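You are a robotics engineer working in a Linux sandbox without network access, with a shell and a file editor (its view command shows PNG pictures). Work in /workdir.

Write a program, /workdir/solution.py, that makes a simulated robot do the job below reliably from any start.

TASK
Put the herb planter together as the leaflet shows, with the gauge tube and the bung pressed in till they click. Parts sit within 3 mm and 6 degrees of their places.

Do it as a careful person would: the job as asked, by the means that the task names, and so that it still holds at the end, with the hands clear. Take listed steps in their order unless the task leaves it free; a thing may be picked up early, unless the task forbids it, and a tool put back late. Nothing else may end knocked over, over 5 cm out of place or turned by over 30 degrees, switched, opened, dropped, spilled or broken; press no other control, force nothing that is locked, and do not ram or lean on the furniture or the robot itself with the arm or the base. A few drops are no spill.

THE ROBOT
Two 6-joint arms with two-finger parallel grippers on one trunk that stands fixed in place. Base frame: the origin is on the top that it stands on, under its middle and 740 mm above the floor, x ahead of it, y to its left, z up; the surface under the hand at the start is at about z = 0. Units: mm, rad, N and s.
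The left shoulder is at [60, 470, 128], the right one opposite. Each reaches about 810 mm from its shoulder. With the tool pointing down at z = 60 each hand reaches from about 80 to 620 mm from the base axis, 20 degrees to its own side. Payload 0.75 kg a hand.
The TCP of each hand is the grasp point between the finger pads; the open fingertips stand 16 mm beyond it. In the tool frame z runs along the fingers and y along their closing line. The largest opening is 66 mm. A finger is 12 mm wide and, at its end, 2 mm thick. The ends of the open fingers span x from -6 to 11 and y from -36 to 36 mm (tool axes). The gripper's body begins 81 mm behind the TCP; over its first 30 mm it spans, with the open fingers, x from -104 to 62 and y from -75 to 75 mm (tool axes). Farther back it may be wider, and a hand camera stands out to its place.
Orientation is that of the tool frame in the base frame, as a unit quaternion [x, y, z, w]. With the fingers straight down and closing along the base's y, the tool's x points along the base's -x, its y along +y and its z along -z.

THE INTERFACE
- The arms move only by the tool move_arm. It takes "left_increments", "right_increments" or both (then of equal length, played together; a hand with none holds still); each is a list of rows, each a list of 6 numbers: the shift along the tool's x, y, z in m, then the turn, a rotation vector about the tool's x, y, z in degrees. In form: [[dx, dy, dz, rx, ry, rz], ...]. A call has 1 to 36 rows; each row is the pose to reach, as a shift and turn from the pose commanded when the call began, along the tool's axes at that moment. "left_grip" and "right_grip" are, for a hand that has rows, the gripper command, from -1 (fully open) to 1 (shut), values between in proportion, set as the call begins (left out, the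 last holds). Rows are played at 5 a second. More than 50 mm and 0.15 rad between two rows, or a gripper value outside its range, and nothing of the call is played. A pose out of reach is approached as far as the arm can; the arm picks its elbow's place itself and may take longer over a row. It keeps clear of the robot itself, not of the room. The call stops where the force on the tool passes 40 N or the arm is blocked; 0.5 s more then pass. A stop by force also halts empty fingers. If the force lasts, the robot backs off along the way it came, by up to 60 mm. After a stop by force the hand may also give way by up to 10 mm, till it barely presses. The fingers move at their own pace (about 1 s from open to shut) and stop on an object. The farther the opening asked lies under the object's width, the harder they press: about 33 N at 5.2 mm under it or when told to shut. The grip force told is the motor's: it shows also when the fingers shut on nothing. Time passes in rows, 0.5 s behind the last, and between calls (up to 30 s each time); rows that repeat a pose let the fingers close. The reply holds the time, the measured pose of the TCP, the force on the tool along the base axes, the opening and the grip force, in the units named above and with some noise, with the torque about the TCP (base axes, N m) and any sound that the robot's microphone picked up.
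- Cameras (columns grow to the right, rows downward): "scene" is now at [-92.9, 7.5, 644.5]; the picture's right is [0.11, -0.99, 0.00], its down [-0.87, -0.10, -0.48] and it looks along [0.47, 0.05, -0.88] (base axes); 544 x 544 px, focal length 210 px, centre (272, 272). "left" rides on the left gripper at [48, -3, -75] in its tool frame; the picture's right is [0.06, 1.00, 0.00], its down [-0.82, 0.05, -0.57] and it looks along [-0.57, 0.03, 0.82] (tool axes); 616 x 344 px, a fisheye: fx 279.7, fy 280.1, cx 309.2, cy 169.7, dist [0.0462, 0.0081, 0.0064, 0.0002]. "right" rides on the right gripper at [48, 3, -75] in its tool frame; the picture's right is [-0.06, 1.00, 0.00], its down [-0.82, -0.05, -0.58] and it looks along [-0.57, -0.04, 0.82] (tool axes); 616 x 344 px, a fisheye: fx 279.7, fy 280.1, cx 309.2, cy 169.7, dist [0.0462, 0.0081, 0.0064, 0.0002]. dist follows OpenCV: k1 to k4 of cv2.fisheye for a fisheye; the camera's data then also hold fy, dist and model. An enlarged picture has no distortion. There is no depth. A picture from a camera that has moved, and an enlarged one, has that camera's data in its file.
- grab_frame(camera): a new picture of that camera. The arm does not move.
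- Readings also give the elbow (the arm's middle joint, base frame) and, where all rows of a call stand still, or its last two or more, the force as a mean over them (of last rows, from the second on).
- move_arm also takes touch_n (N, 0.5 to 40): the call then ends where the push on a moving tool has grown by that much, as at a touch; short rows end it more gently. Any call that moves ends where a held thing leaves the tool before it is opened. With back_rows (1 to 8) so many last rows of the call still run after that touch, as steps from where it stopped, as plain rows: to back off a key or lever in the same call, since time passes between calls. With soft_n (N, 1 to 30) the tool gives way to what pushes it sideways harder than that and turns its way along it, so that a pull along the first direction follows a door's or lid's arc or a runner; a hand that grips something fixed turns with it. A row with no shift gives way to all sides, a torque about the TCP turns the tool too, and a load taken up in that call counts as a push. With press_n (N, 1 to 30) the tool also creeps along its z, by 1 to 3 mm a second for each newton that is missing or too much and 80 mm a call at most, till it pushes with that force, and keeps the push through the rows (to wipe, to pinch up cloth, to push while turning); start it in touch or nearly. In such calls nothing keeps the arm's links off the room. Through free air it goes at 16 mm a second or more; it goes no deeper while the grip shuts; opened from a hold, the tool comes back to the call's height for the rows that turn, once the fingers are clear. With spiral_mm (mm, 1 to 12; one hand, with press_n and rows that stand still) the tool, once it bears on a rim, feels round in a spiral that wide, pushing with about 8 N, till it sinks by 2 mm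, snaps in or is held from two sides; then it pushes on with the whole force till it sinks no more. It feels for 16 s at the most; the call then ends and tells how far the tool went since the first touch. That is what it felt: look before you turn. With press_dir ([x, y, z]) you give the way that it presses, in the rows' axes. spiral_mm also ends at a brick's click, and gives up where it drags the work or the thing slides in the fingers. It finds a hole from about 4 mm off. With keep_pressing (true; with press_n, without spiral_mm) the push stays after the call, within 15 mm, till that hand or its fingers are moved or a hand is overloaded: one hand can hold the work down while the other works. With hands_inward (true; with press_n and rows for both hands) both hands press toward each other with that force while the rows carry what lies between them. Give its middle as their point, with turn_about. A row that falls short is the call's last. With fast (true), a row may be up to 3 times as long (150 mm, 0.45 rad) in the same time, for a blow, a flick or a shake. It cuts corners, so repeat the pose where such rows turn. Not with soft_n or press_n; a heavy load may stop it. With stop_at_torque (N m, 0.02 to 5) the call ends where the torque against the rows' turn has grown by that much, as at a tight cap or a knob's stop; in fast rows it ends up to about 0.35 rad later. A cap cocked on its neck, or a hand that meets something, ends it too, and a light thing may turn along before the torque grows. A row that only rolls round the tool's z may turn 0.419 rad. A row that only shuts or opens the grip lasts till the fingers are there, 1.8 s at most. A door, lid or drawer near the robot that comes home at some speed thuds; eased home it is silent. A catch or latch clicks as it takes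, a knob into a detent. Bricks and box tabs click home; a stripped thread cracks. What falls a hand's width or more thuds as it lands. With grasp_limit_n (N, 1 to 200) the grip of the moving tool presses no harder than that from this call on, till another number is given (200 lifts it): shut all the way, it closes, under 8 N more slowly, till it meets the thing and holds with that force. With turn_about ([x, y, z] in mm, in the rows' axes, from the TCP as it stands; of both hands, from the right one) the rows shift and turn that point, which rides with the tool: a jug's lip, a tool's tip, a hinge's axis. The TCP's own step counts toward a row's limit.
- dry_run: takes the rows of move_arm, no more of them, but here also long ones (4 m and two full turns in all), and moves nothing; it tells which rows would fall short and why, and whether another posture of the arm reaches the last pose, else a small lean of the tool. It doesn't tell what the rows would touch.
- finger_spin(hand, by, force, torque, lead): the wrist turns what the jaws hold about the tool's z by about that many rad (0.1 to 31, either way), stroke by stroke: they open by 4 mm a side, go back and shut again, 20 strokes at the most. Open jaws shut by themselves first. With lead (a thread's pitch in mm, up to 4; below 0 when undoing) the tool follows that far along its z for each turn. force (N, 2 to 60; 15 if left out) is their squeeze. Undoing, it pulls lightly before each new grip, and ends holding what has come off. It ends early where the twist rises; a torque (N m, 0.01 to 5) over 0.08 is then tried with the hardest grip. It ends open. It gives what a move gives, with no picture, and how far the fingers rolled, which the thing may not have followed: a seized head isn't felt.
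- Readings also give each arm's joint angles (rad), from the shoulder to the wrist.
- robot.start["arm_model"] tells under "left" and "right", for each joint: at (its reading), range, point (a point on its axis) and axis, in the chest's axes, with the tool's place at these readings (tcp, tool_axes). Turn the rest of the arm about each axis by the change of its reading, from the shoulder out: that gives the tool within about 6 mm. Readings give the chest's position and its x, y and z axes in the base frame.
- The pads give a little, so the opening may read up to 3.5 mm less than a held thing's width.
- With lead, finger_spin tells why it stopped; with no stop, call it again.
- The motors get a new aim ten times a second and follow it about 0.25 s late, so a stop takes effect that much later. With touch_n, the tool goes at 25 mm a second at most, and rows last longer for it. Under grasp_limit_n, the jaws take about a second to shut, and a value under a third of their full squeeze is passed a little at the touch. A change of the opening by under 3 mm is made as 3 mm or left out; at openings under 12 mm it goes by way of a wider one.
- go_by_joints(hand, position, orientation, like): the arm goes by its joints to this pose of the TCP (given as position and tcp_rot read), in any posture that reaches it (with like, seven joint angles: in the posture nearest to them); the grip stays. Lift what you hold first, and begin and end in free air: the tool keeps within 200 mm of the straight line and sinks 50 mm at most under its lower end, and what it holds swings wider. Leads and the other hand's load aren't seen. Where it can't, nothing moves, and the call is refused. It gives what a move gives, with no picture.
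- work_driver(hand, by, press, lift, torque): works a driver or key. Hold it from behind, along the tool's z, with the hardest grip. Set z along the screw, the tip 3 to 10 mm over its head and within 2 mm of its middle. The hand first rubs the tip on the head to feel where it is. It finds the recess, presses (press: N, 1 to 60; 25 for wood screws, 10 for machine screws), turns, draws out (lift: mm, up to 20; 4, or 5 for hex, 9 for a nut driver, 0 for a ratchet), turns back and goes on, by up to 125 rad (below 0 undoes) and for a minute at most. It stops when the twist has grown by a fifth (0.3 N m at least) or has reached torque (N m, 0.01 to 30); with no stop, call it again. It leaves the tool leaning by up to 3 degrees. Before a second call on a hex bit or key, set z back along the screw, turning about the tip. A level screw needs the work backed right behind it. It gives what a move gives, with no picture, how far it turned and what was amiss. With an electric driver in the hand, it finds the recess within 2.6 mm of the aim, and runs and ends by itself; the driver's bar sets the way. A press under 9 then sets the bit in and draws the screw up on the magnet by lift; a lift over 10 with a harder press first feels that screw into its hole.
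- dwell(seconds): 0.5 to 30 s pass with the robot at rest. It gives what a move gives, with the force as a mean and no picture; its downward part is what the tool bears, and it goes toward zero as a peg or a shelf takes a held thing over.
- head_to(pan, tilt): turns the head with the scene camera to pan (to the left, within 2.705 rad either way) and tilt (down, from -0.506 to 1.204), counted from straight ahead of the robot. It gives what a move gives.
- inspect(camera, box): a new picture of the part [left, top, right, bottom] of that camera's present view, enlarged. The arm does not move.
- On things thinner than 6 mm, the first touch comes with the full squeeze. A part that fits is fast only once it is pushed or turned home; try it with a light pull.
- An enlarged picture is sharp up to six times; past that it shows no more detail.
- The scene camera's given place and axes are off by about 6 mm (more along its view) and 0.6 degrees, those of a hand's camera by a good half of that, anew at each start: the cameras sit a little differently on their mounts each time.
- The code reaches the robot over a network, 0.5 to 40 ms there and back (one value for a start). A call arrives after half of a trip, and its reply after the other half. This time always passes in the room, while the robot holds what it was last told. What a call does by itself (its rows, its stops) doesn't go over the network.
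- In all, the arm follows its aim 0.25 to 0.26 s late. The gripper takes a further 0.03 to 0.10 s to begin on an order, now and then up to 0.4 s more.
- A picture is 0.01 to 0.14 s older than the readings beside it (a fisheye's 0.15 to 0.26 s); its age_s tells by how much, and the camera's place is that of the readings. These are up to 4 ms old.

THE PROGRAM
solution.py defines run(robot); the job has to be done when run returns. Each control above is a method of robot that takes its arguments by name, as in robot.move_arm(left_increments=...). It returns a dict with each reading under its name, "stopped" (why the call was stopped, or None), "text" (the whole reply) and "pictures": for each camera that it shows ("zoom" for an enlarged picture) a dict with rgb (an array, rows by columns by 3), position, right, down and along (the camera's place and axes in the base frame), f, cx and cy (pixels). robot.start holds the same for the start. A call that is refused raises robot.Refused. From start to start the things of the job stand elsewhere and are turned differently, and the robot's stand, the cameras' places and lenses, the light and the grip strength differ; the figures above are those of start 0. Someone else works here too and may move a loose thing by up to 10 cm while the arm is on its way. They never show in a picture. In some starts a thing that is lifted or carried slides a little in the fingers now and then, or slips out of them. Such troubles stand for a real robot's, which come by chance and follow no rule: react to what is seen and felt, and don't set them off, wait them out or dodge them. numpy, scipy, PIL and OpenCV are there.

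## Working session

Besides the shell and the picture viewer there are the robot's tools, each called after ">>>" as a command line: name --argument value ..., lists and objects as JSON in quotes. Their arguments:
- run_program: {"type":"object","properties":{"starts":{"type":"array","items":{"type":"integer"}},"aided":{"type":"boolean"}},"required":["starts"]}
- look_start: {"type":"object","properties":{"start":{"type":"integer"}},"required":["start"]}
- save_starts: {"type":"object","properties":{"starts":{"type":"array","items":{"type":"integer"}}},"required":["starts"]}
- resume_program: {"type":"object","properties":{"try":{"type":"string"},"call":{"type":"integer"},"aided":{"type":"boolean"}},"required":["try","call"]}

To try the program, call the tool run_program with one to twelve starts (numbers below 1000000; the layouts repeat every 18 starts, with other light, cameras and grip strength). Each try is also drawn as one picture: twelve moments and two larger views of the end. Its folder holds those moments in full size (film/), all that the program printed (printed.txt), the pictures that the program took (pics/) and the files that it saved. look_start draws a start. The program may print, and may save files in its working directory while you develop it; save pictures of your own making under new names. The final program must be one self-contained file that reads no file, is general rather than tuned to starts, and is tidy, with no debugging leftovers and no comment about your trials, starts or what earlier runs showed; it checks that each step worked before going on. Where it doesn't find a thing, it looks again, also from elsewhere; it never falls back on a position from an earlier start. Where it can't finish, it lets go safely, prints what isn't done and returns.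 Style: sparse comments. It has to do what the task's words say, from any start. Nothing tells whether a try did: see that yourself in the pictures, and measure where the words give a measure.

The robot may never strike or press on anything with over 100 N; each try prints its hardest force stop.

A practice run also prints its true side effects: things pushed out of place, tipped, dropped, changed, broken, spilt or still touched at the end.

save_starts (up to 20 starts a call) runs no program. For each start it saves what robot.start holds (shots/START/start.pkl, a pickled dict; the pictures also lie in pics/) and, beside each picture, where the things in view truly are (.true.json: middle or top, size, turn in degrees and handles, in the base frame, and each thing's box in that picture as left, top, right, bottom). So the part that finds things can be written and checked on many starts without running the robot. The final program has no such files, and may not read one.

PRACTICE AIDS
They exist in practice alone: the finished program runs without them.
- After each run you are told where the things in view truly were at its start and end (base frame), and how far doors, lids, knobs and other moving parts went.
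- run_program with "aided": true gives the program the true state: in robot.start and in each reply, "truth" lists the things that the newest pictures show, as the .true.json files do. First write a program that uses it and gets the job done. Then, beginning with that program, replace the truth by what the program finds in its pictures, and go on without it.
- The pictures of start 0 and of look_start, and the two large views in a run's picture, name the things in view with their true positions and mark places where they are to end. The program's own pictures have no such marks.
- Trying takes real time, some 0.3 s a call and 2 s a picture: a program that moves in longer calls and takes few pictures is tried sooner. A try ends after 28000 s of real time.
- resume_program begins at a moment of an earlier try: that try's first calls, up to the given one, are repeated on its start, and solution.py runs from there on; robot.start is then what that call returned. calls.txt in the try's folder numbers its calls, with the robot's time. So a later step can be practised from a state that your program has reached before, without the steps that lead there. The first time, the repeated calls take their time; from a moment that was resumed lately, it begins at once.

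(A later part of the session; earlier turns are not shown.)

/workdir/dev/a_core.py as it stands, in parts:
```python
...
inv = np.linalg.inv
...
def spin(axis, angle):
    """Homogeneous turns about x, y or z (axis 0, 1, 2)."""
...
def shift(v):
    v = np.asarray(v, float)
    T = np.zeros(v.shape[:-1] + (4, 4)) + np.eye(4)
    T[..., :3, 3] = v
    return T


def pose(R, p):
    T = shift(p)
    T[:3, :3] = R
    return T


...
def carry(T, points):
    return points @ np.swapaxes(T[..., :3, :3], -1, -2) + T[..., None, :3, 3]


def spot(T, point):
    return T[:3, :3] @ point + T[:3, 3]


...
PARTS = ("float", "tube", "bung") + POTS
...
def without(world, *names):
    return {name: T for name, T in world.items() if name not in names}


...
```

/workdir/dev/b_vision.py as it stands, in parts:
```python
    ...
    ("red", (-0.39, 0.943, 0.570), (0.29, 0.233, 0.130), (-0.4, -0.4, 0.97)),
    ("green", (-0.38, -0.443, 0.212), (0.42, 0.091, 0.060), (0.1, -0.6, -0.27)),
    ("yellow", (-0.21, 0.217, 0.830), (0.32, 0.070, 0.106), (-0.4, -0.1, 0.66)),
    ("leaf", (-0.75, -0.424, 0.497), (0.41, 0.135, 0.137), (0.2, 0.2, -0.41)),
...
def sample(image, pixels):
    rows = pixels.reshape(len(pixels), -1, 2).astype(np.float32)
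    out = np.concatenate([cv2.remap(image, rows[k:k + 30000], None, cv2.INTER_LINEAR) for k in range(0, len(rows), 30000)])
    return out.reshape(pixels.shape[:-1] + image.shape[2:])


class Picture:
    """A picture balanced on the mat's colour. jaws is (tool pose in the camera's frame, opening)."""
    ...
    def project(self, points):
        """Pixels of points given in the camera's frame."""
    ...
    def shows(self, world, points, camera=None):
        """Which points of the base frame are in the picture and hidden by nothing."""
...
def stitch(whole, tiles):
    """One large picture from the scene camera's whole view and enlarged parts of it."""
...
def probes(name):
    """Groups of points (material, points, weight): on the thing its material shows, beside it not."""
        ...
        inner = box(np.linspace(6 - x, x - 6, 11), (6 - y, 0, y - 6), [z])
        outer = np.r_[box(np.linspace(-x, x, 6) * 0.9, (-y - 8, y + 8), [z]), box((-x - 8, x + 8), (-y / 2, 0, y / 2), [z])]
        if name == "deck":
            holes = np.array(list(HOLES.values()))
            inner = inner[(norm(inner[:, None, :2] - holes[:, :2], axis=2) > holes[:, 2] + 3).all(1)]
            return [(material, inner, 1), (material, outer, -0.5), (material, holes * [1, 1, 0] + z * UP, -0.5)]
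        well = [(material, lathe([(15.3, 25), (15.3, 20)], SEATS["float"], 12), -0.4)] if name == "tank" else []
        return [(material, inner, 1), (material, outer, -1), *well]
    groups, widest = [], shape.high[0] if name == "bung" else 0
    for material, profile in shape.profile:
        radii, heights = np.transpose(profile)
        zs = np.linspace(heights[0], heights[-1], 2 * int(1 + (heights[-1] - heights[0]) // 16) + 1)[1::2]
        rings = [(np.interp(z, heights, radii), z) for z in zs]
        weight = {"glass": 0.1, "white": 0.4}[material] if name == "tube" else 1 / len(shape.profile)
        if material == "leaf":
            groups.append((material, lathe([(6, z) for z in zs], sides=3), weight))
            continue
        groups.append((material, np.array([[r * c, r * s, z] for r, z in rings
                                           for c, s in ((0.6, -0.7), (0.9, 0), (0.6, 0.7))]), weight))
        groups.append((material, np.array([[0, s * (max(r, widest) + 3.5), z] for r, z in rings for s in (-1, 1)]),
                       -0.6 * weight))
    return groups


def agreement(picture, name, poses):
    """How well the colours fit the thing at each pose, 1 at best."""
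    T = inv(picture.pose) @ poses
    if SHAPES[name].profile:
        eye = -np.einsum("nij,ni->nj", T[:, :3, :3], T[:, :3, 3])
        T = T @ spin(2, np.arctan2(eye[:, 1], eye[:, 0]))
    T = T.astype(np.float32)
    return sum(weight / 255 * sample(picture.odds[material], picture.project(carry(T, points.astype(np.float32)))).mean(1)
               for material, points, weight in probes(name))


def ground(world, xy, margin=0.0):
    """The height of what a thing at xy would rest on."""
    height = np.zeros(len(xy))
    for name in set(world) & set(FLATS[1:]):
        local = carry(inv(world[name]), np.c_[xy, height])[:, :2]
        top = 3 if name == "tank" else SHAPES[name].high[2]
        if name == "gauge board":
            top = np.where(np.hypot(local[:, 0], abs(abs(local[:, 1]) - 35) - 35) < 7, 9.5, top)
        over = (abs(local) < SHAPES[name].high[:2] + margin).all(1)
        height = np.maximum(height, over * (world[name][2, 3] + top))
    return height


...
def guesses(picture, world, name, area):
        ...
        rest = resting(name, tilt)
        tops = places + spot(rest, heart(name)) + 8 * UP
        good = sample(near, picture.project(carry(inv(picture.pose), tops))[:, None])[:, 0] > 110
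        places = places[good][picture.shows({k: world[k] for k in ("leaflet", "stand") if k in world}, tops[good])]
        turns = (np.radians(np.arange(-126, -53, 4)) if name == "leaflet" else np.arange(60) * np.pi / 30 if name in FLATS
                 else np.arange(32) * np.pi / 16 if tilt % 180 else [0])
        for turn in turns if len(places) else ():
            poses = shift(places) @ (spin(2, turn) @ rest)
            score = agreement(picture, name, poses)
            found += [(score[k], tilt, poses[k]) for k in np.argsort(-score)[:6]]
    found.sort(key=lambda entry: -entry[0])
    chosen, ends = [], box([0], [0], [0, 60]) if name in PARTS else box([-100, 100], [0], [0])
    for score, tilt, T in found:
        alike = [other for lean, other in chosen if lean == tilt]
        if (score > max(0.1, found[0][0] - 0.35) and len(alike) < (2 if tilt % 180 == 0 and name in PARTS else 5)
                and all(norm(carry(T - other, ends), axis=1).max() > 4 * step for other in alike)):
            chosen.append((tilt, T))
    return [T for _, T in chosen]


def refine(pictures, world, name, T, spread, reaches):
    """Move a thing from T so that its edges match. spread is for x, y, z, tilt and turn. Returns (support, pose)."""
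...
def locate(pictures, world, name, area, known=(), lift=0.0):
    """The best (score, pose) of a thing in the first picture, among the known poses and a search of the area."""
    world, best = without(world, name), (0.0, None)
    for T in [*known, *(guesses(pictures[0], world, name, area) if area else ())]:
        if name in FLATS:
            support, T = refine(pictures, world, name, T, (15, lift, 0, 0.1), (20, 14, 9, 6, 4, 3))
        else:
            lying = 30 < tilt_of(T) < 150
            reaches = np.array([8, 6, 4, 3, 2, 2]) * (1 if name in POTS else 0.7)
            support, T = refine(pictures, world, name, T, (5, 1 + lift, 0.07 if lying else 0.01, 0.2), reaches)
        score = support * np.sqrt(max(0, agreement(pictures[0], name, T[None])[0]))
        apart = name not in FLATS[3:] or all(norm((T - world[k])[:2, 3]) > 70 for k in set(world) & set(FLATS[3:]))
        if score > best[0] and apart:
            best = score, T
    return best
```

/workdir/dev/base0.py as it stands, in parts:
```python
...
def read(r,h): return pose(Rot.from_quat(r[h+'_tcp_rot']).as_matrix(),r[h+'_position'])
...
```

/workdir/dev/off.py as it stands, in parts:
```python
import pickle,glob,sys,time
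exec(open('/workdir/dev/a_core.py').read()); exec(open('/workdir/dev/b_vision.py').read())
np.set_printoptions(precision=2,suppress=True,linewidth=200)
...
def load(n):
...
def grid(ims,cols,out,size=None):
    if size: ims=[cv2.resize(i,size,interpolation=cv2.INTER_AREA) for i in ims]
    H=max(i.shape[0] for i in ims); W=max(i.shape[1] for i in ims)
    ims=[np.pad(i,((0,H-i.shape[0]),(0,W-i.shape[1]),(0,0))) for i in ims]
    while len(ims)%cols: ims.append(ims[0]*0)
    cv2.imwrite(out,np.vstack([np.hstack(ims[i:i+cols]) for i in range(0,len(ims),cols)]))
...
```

```bash
cd /workdir && python3 - <<'E'
s=open('dev/b_vision.py').read()
s=s.replace('''np.array([[0, s * (max(r, widest) + 3.5), z] for r, z in rings for s in (-1, 1)]),
                       -0.6 * weight))''','''np.array([[0, s * (r + 3.5), z] for r, z in rings for s in (-1, 1)]), -0.6 * weight))''').replace("    groups, widest = [], shape.high[0] if name == \"bung\" else 0\n","    groups = []\n")
a=s.index("def agreement"); b=s.index("def ground")
s=s[:a]+'''def facing(picture, name, poses):
    """Round parts turned about their axes so that their x looks at the camera."""
    if name not in PARTS:
        return poses
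    eye = np.einsum("...ij,...i->...j", poses[..., :3, :3], picture.pose[:3, 3] - poses[..., :3, 3])
    return poses @ spin(2, np.arctan2(eye[..., 1], eye[..., 0]))


def colour_scores(picture, name, poses):
    T = (inv(picture.pose) @ facing(picture, name, poses)).astype(np.float32)
    return sum(weight / 255 * sample(picture.odds[material], picture.project(carry(T, points.astype(np.float32)))).mean(1)
               for material, points, weight in probes(name))


def agreement(picture, world, name, T):
    """How well the colours fit what can be seen of a thing at T, 1 at best."""
    T, total, most = facing(picture, name, T), 0, 0.05
    for material, points, weight in probes(name):
        points = carry(T, points)
        seen = picture.shows({**world, name: T} if weight < 0 and name in PARTS else world, points)
        odds = sample(picture.odds[material], picture.project(carry(inv(picture.pose), points))[None])[0] / 255
        total += weight * np.mean(odds * seen)
        most += max(weight, 0) * seen.mean()
    return max(0, total / most)


'''+s[b:]
s=s.replace("score = agreement(picture, name, poses)","score = colour_scores(picture, name, poses)")
s=s.replace("np.sqrt(max(0, agreement(pictures[0], name, T[None])[0]))","np.sqrt(agreement(pictures[0], world, name, T))")
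s=s.replace("score > max(0.1, found[0][0] - 0.35)","score > max(0.1, found[0][0] - 0.5)")
s=s.replace('''        if name == "gauge board":
            top = np.where(np.hypot(local[:, 0], abs(abs(local[:, 1]) - 35) - 35) < 7, 9.5, top)
''','')
s=s.replace('''    chosen, ends = [],''','''    sockets = {"tube": [(0, 0, 9.8)], "bung": [(0, 70, 9), (0, -70, 9)]}.get(name, ()) if "gauge board" in world else ()
    chosen = [(None, world["gauge board"] @ shift(socket)) for socket in sockets]
    ends =''')
open('dev/b_vision.py','w').write(s)
E
export OMP_NUM_THREADS=1; python3 dev/s13.py $(seq 18 26) > tmp/o1 & python3 dev/s13.py $(seq 27 35) > tmp/o2; wait; cat tmp/o1 tmp/o2 | sed 's/le 0...//'
```

```text
18  (0s) ta 0.49(1s) de 0.81(1s) ga 0.83(1s) se 0.53(1s) cr 0.76(2s) ch 0.67(2s) ba 0.77(2s) bu 0.42 [!7mm 178deg](1s) fl 0.74(1s) tu 0.60(4s) 20 s
19   ta 0.51 de 0.84 ga 0.84 se 0.59 cr 0.62 ch 0.65 ba 0.59 bu 0.70 fl 0.71 tu 0.60 21 s
20   ta 0.54 de 0.83 ga 0.80 se 0.69 cr 0.76 ch 0.63 ba 0.73 bu 0.76 fl 0.75 tu 0.54 17 s
21   ta 0.56 de 0.84 ga 0.81 se 0.60 cr 0.79 ch 0.72 ba 0.76 bu 0.42 [!7mm 1deg] fl 0.60 tu 0.64 18 s
22   ta 0.53 de 0.70 ga 0.63 se 0.70 cr 0.81 ch 0.68 ba 0.76 bu 0.42 [!3mm 88deg] fl 0.71 tu 0.59 18 s
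23   ta 0.46 de 0.84 ga 0.74 se 0.64 cr 0.78 ch 0.68 ba 0.69 bu 0.70 fl 0.62 tu 0.60 19 s
24   ta 0.58 de 0.80 ga 0.79 se 0.52 cr 0.70 ch 0.69 ba 0.75 bu 0.70 fl 0.80 [!2mm 18deg] tu 0.56 17 s
25   ta 0.52 de 0.82 ga 0.64 se 0.62 cr 0.73 ch 0.66 ba 0.71 bu 0.73 fl 0.66 tu 0.59 17 s
26   ta 0.58 de 0.84 ga 0.74 se 0.58 cr 0.74 ch 0.68 ba 0.77 bu 0.69 fl 0.74 tu 0.63 16 s
27   ta 0.51 de 0.82 ga 0.83 se 0.76 cr 0.72 ch 0.67 [!30mm 121deg] ba 0.71 bu 0.42 [!7mm 67deg] fl 0.78 tu 0.56 18 s
28   ta 0.54 de 0.85 ga 0.81 se 0.76 cr 0.81 ch 0.75 ba 0.77 bu 0.82 fl 0.67 tu 0.67 16 s
29   ta 0.50 de 0.70 ga 0.78 se 0.70 cr 0.82 ch 0.63 ba 0.78 bu 0.43 [!6mm 92deg] fl 0.61 tu 0.57 19 s
30   ta 0.53 de 0.79 ga 0.82 se 0.65 cr 0.67 ch 0.72 ba 0.70 bu 0.59 fl 0.81 tu 0.53 17 s
31   ta 0.56 de 0.83 ga 0.79 se 0.52 cr 0.78 ch 0.67 ba 0.75 bu 0.77 fl 0.49 tu 0.66 18 s
32   ta 0.59 de 0.84 ga 0.71 se 0.53 cr 0.71 ch 0.68 ba 0.72 bu 0.52 [!6mm 62deg] fl 0.65 tu 0.63 18 s
33   ta 0.48 de 0.85 ga 0.70 se 0.66 cr 0.80 ch 0.64 ba 0.73 bu 0.37 [!2mm 96deg] fl 0.68 tu 0.58 [!3mm 1deg] 18 s
34   ta 0.54 de 0.84 ga 0.78 se 0.56 cr 0.76 ch 0.75 ba 0.77 bu 0.41 [!8mm 180deg] fl 0.70 tu 0.63 [!3mm 1deg] 17 s
35   ta 0.47 de 0.85 ga 0.69 se 0.55 cr 0.82 ch 0.74 ba 0.82 bu 0.77 fl 0.58 tu 0.65 18 s
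```

```bash
cd /workdir && cat > dev/s14.py <<'E'
exec(open('/workdir/dev/off.py').read())
W=pickle.load(open('tmp/w2.pkl','rb')); B={**pickle.load(open('tmp/ba18.pkl','rb')),**pickle.load(open('tmp/ba27.pkl','rb'))}
ims=[]
for n in (18,22,27,33):
    d,tr=load(n); p=d[0]['pics']; world=W[n]; pic=Picture(stitch(p[0],p[1:3]),B[n]['scene'],{'stand':np.eye(4)})
    T=world['bung']; u=pic.project(spot(inv(pic.pose)@T,[0,0,12])).astype(int); s=np.s_[u[1]-30:u[1]+30,u[0]-30:u[0]+30]
    w=without(world,'bung'); print(n,agreement(pic,w,'bung',T),locate([pic],world,'bung',None,[T])[0],refine([pic],world,'bung',T,(1,1,.01,.01),(2,2))[0])
    for m,P,wt in probes('bung'):
        P=carry(facing(pic,'bung',T),P); print('   ',round(wt,2),pic.shows({**w,'bung':T} if wt<0 else w,P),sample(pic.odds[m],pic.project(carry(inv(pic.pose),P))[None])[0])
    ims+=[cv2.resize(x,None,fx=4,fy=4,interpolation=cv2.INTER_CUBIC) for x in(pic.rgb[s][...,::-1],np.dstack([pic.odds[k][s] for k in('mat','green','leaf')]))]
grid(ims,8,'tmp/a.png')
E
python3 dev/s14.py
```

```text
18 0.11764705882352941 0.21219128444142313 0.7447464213562117
    0.5 [False False False] [3 3 5]
    -0.3 [False False] [0 0]
    0.5 [ True  True  True] [31 17 51]
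    -0.3 [ True  True] [0 0]
22 0.287270463741052 0.39373702836533886 0.6970482527875762
    0.5 [ True  True  True] [  7  51 207]
    -0.3 [False  True] [  0 135]
    0.5 [ True  True  True] [  1  79 238]
    -0.3 [False  True] [0 0]
27 0.047534165181224004 0.14634425704193268 0.7285917653711128
    0.5 [False False False] [2 3 4]
    -0.3 [False False] [1 0]
    0.5 [ True  True  True] [23  6 11]
    -0.3 [ True  True] [0 0]
33 0.26330532212885155 0.32144870663441705 0.6284129125473682
    0.5 [ True  True  True] [  1  46 120]
    -0.3 [ True  True] [0 0]
    0.5 [ True  True  True] [  4  50 202]
    -0.3 [ True  True] [0 0]
```

View /workdir/tmp/a.png

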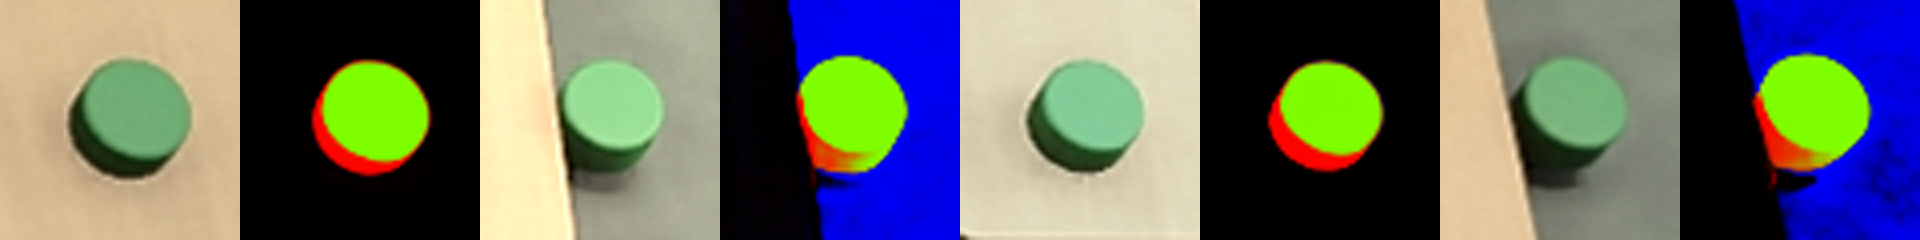

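```bash
cd /workdir && python3 - <<'E'
s=open('dev/b_vision.py').read()
s=s.replace('''    ("green", (-0.38, -0.443, 0.212), (0.42, 0.091, 0.060), (0.1, -0.6, -0.27)),
''','''    ("green", (-0.20, -0.443, 0.195), (0.30, 0.085, 0.050), (0.1, -0.5, -0.27)),
    ("green", (-1.15, -0.380, 0.340), (0.25, 0.130, 0.070), (0.0, 0.0, 0.00)),
''')
s=s.replace('''np.array([[r * c, r * s, z] for r, z in rings
                                           for c, s in ((0.6, -0.7), (0.9, 0), (0.6, 0.7))]), weight))''','''np.array([[r * c, r * s, z] for r, z in rings for c, s in spots]), weight))''')
s=s.replace("    groups = []\n","    groups, spots = [], ((0.2, -0.6), (0, 0), (0.2, 0.6)) if name == \"bung\" else ((0.6, -0.7), (0.9, 0), (0.6, 0.7))\n")
open('dev/b_vision.py','w').write(s)
E
export OMP_NUM_THREADS=1; python3 dev/s13.py $(seq 18 26) > tmp/o1 & python3 dev/s13.py $(seq 27 35) > tmp/o2; wait; cat tmp/o1 tmp/o2 | sed 's/le 0.* cr/cr/'
```

```text
18  cr 0.75(2s) ch 0.66(2s) ba 0.77(2s) bu 0.89(1s) fl 0.74(2s) tu 0.60(4s) 19 s
19  cr 0.61 ch 0.63 ba 0.58 bu 0.70 fl 0.71 tu 0.60 22 s
20  cr 0.75 ch 0.63 ba 0.72 bu 0.76 fl 0.75 tu 0.54 16 s
21  cr 0.78 ch 0.70 ba 0.76 bu 0.88 fl 0.60 tu 0.64 16 s
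22  cr 0.81 ch 0.67 ba 0.76 bu 0.70 fl 0.71 tu 0.59 18 s
23  cr 0.77 ch 0.67 ba 0.68 bu 0.76 fl 0.62 tu 0.60 18 s
24  cr 0.69 ch 0.68 ba 0.74 bu 0.70 fl 0.80 [!2mm 18deg] tu 0.57 18 s
25  cr 0.72 ch 0.65 ba 0.70 bu 0.79 fl 0.66 tu 0.59 18 s
26  cr 0.74 ch 0.68 ba 0.77 bu 0.69 fl 0.74 tu 0.63 16 s
27  cr 0.72 ch 0.66 [!30mm 121deg] ba 0.71 bu 0.89 fl 0.78 tu 0.56 17 s
28  cr 0.81 ch 0.73 ba 0.77 bu 0.82 fl 0.67 tu 0.66 17 s
29  cr 0.81 ch 0.62 ba 0.78 bu 0.89 fl 0.61 tu 0.57 19 s
30  cr 0.67 ch 0.71 ba 0.69 bu 0.89 fl 0.81 tu 0.53 14 s
31  cr 0.77 ch 0.65 ba 0.75 bu 0.78 fl 0.49 tu 0.66 16 s
32  cr 0.71 ch 0.67 ba 0.71 bu 0.88 fl 0.65 tu 0.63 17 s
33  cr 0.80 ch 0.64 ba 0.72 bu 0.64 fl 0.68 tu 0.58 [!3mm 1deg] 19 s
34  cr 0.75 ch 0.74 ba 0.76 bu 0.89 fl 0.70 tu 0.64 [!4mm 1deg] 18 s
35  cr 0.81 ch 0.73 ba 0.82 bu 0.78 fl 0.57 tu 0.65 20 s
```

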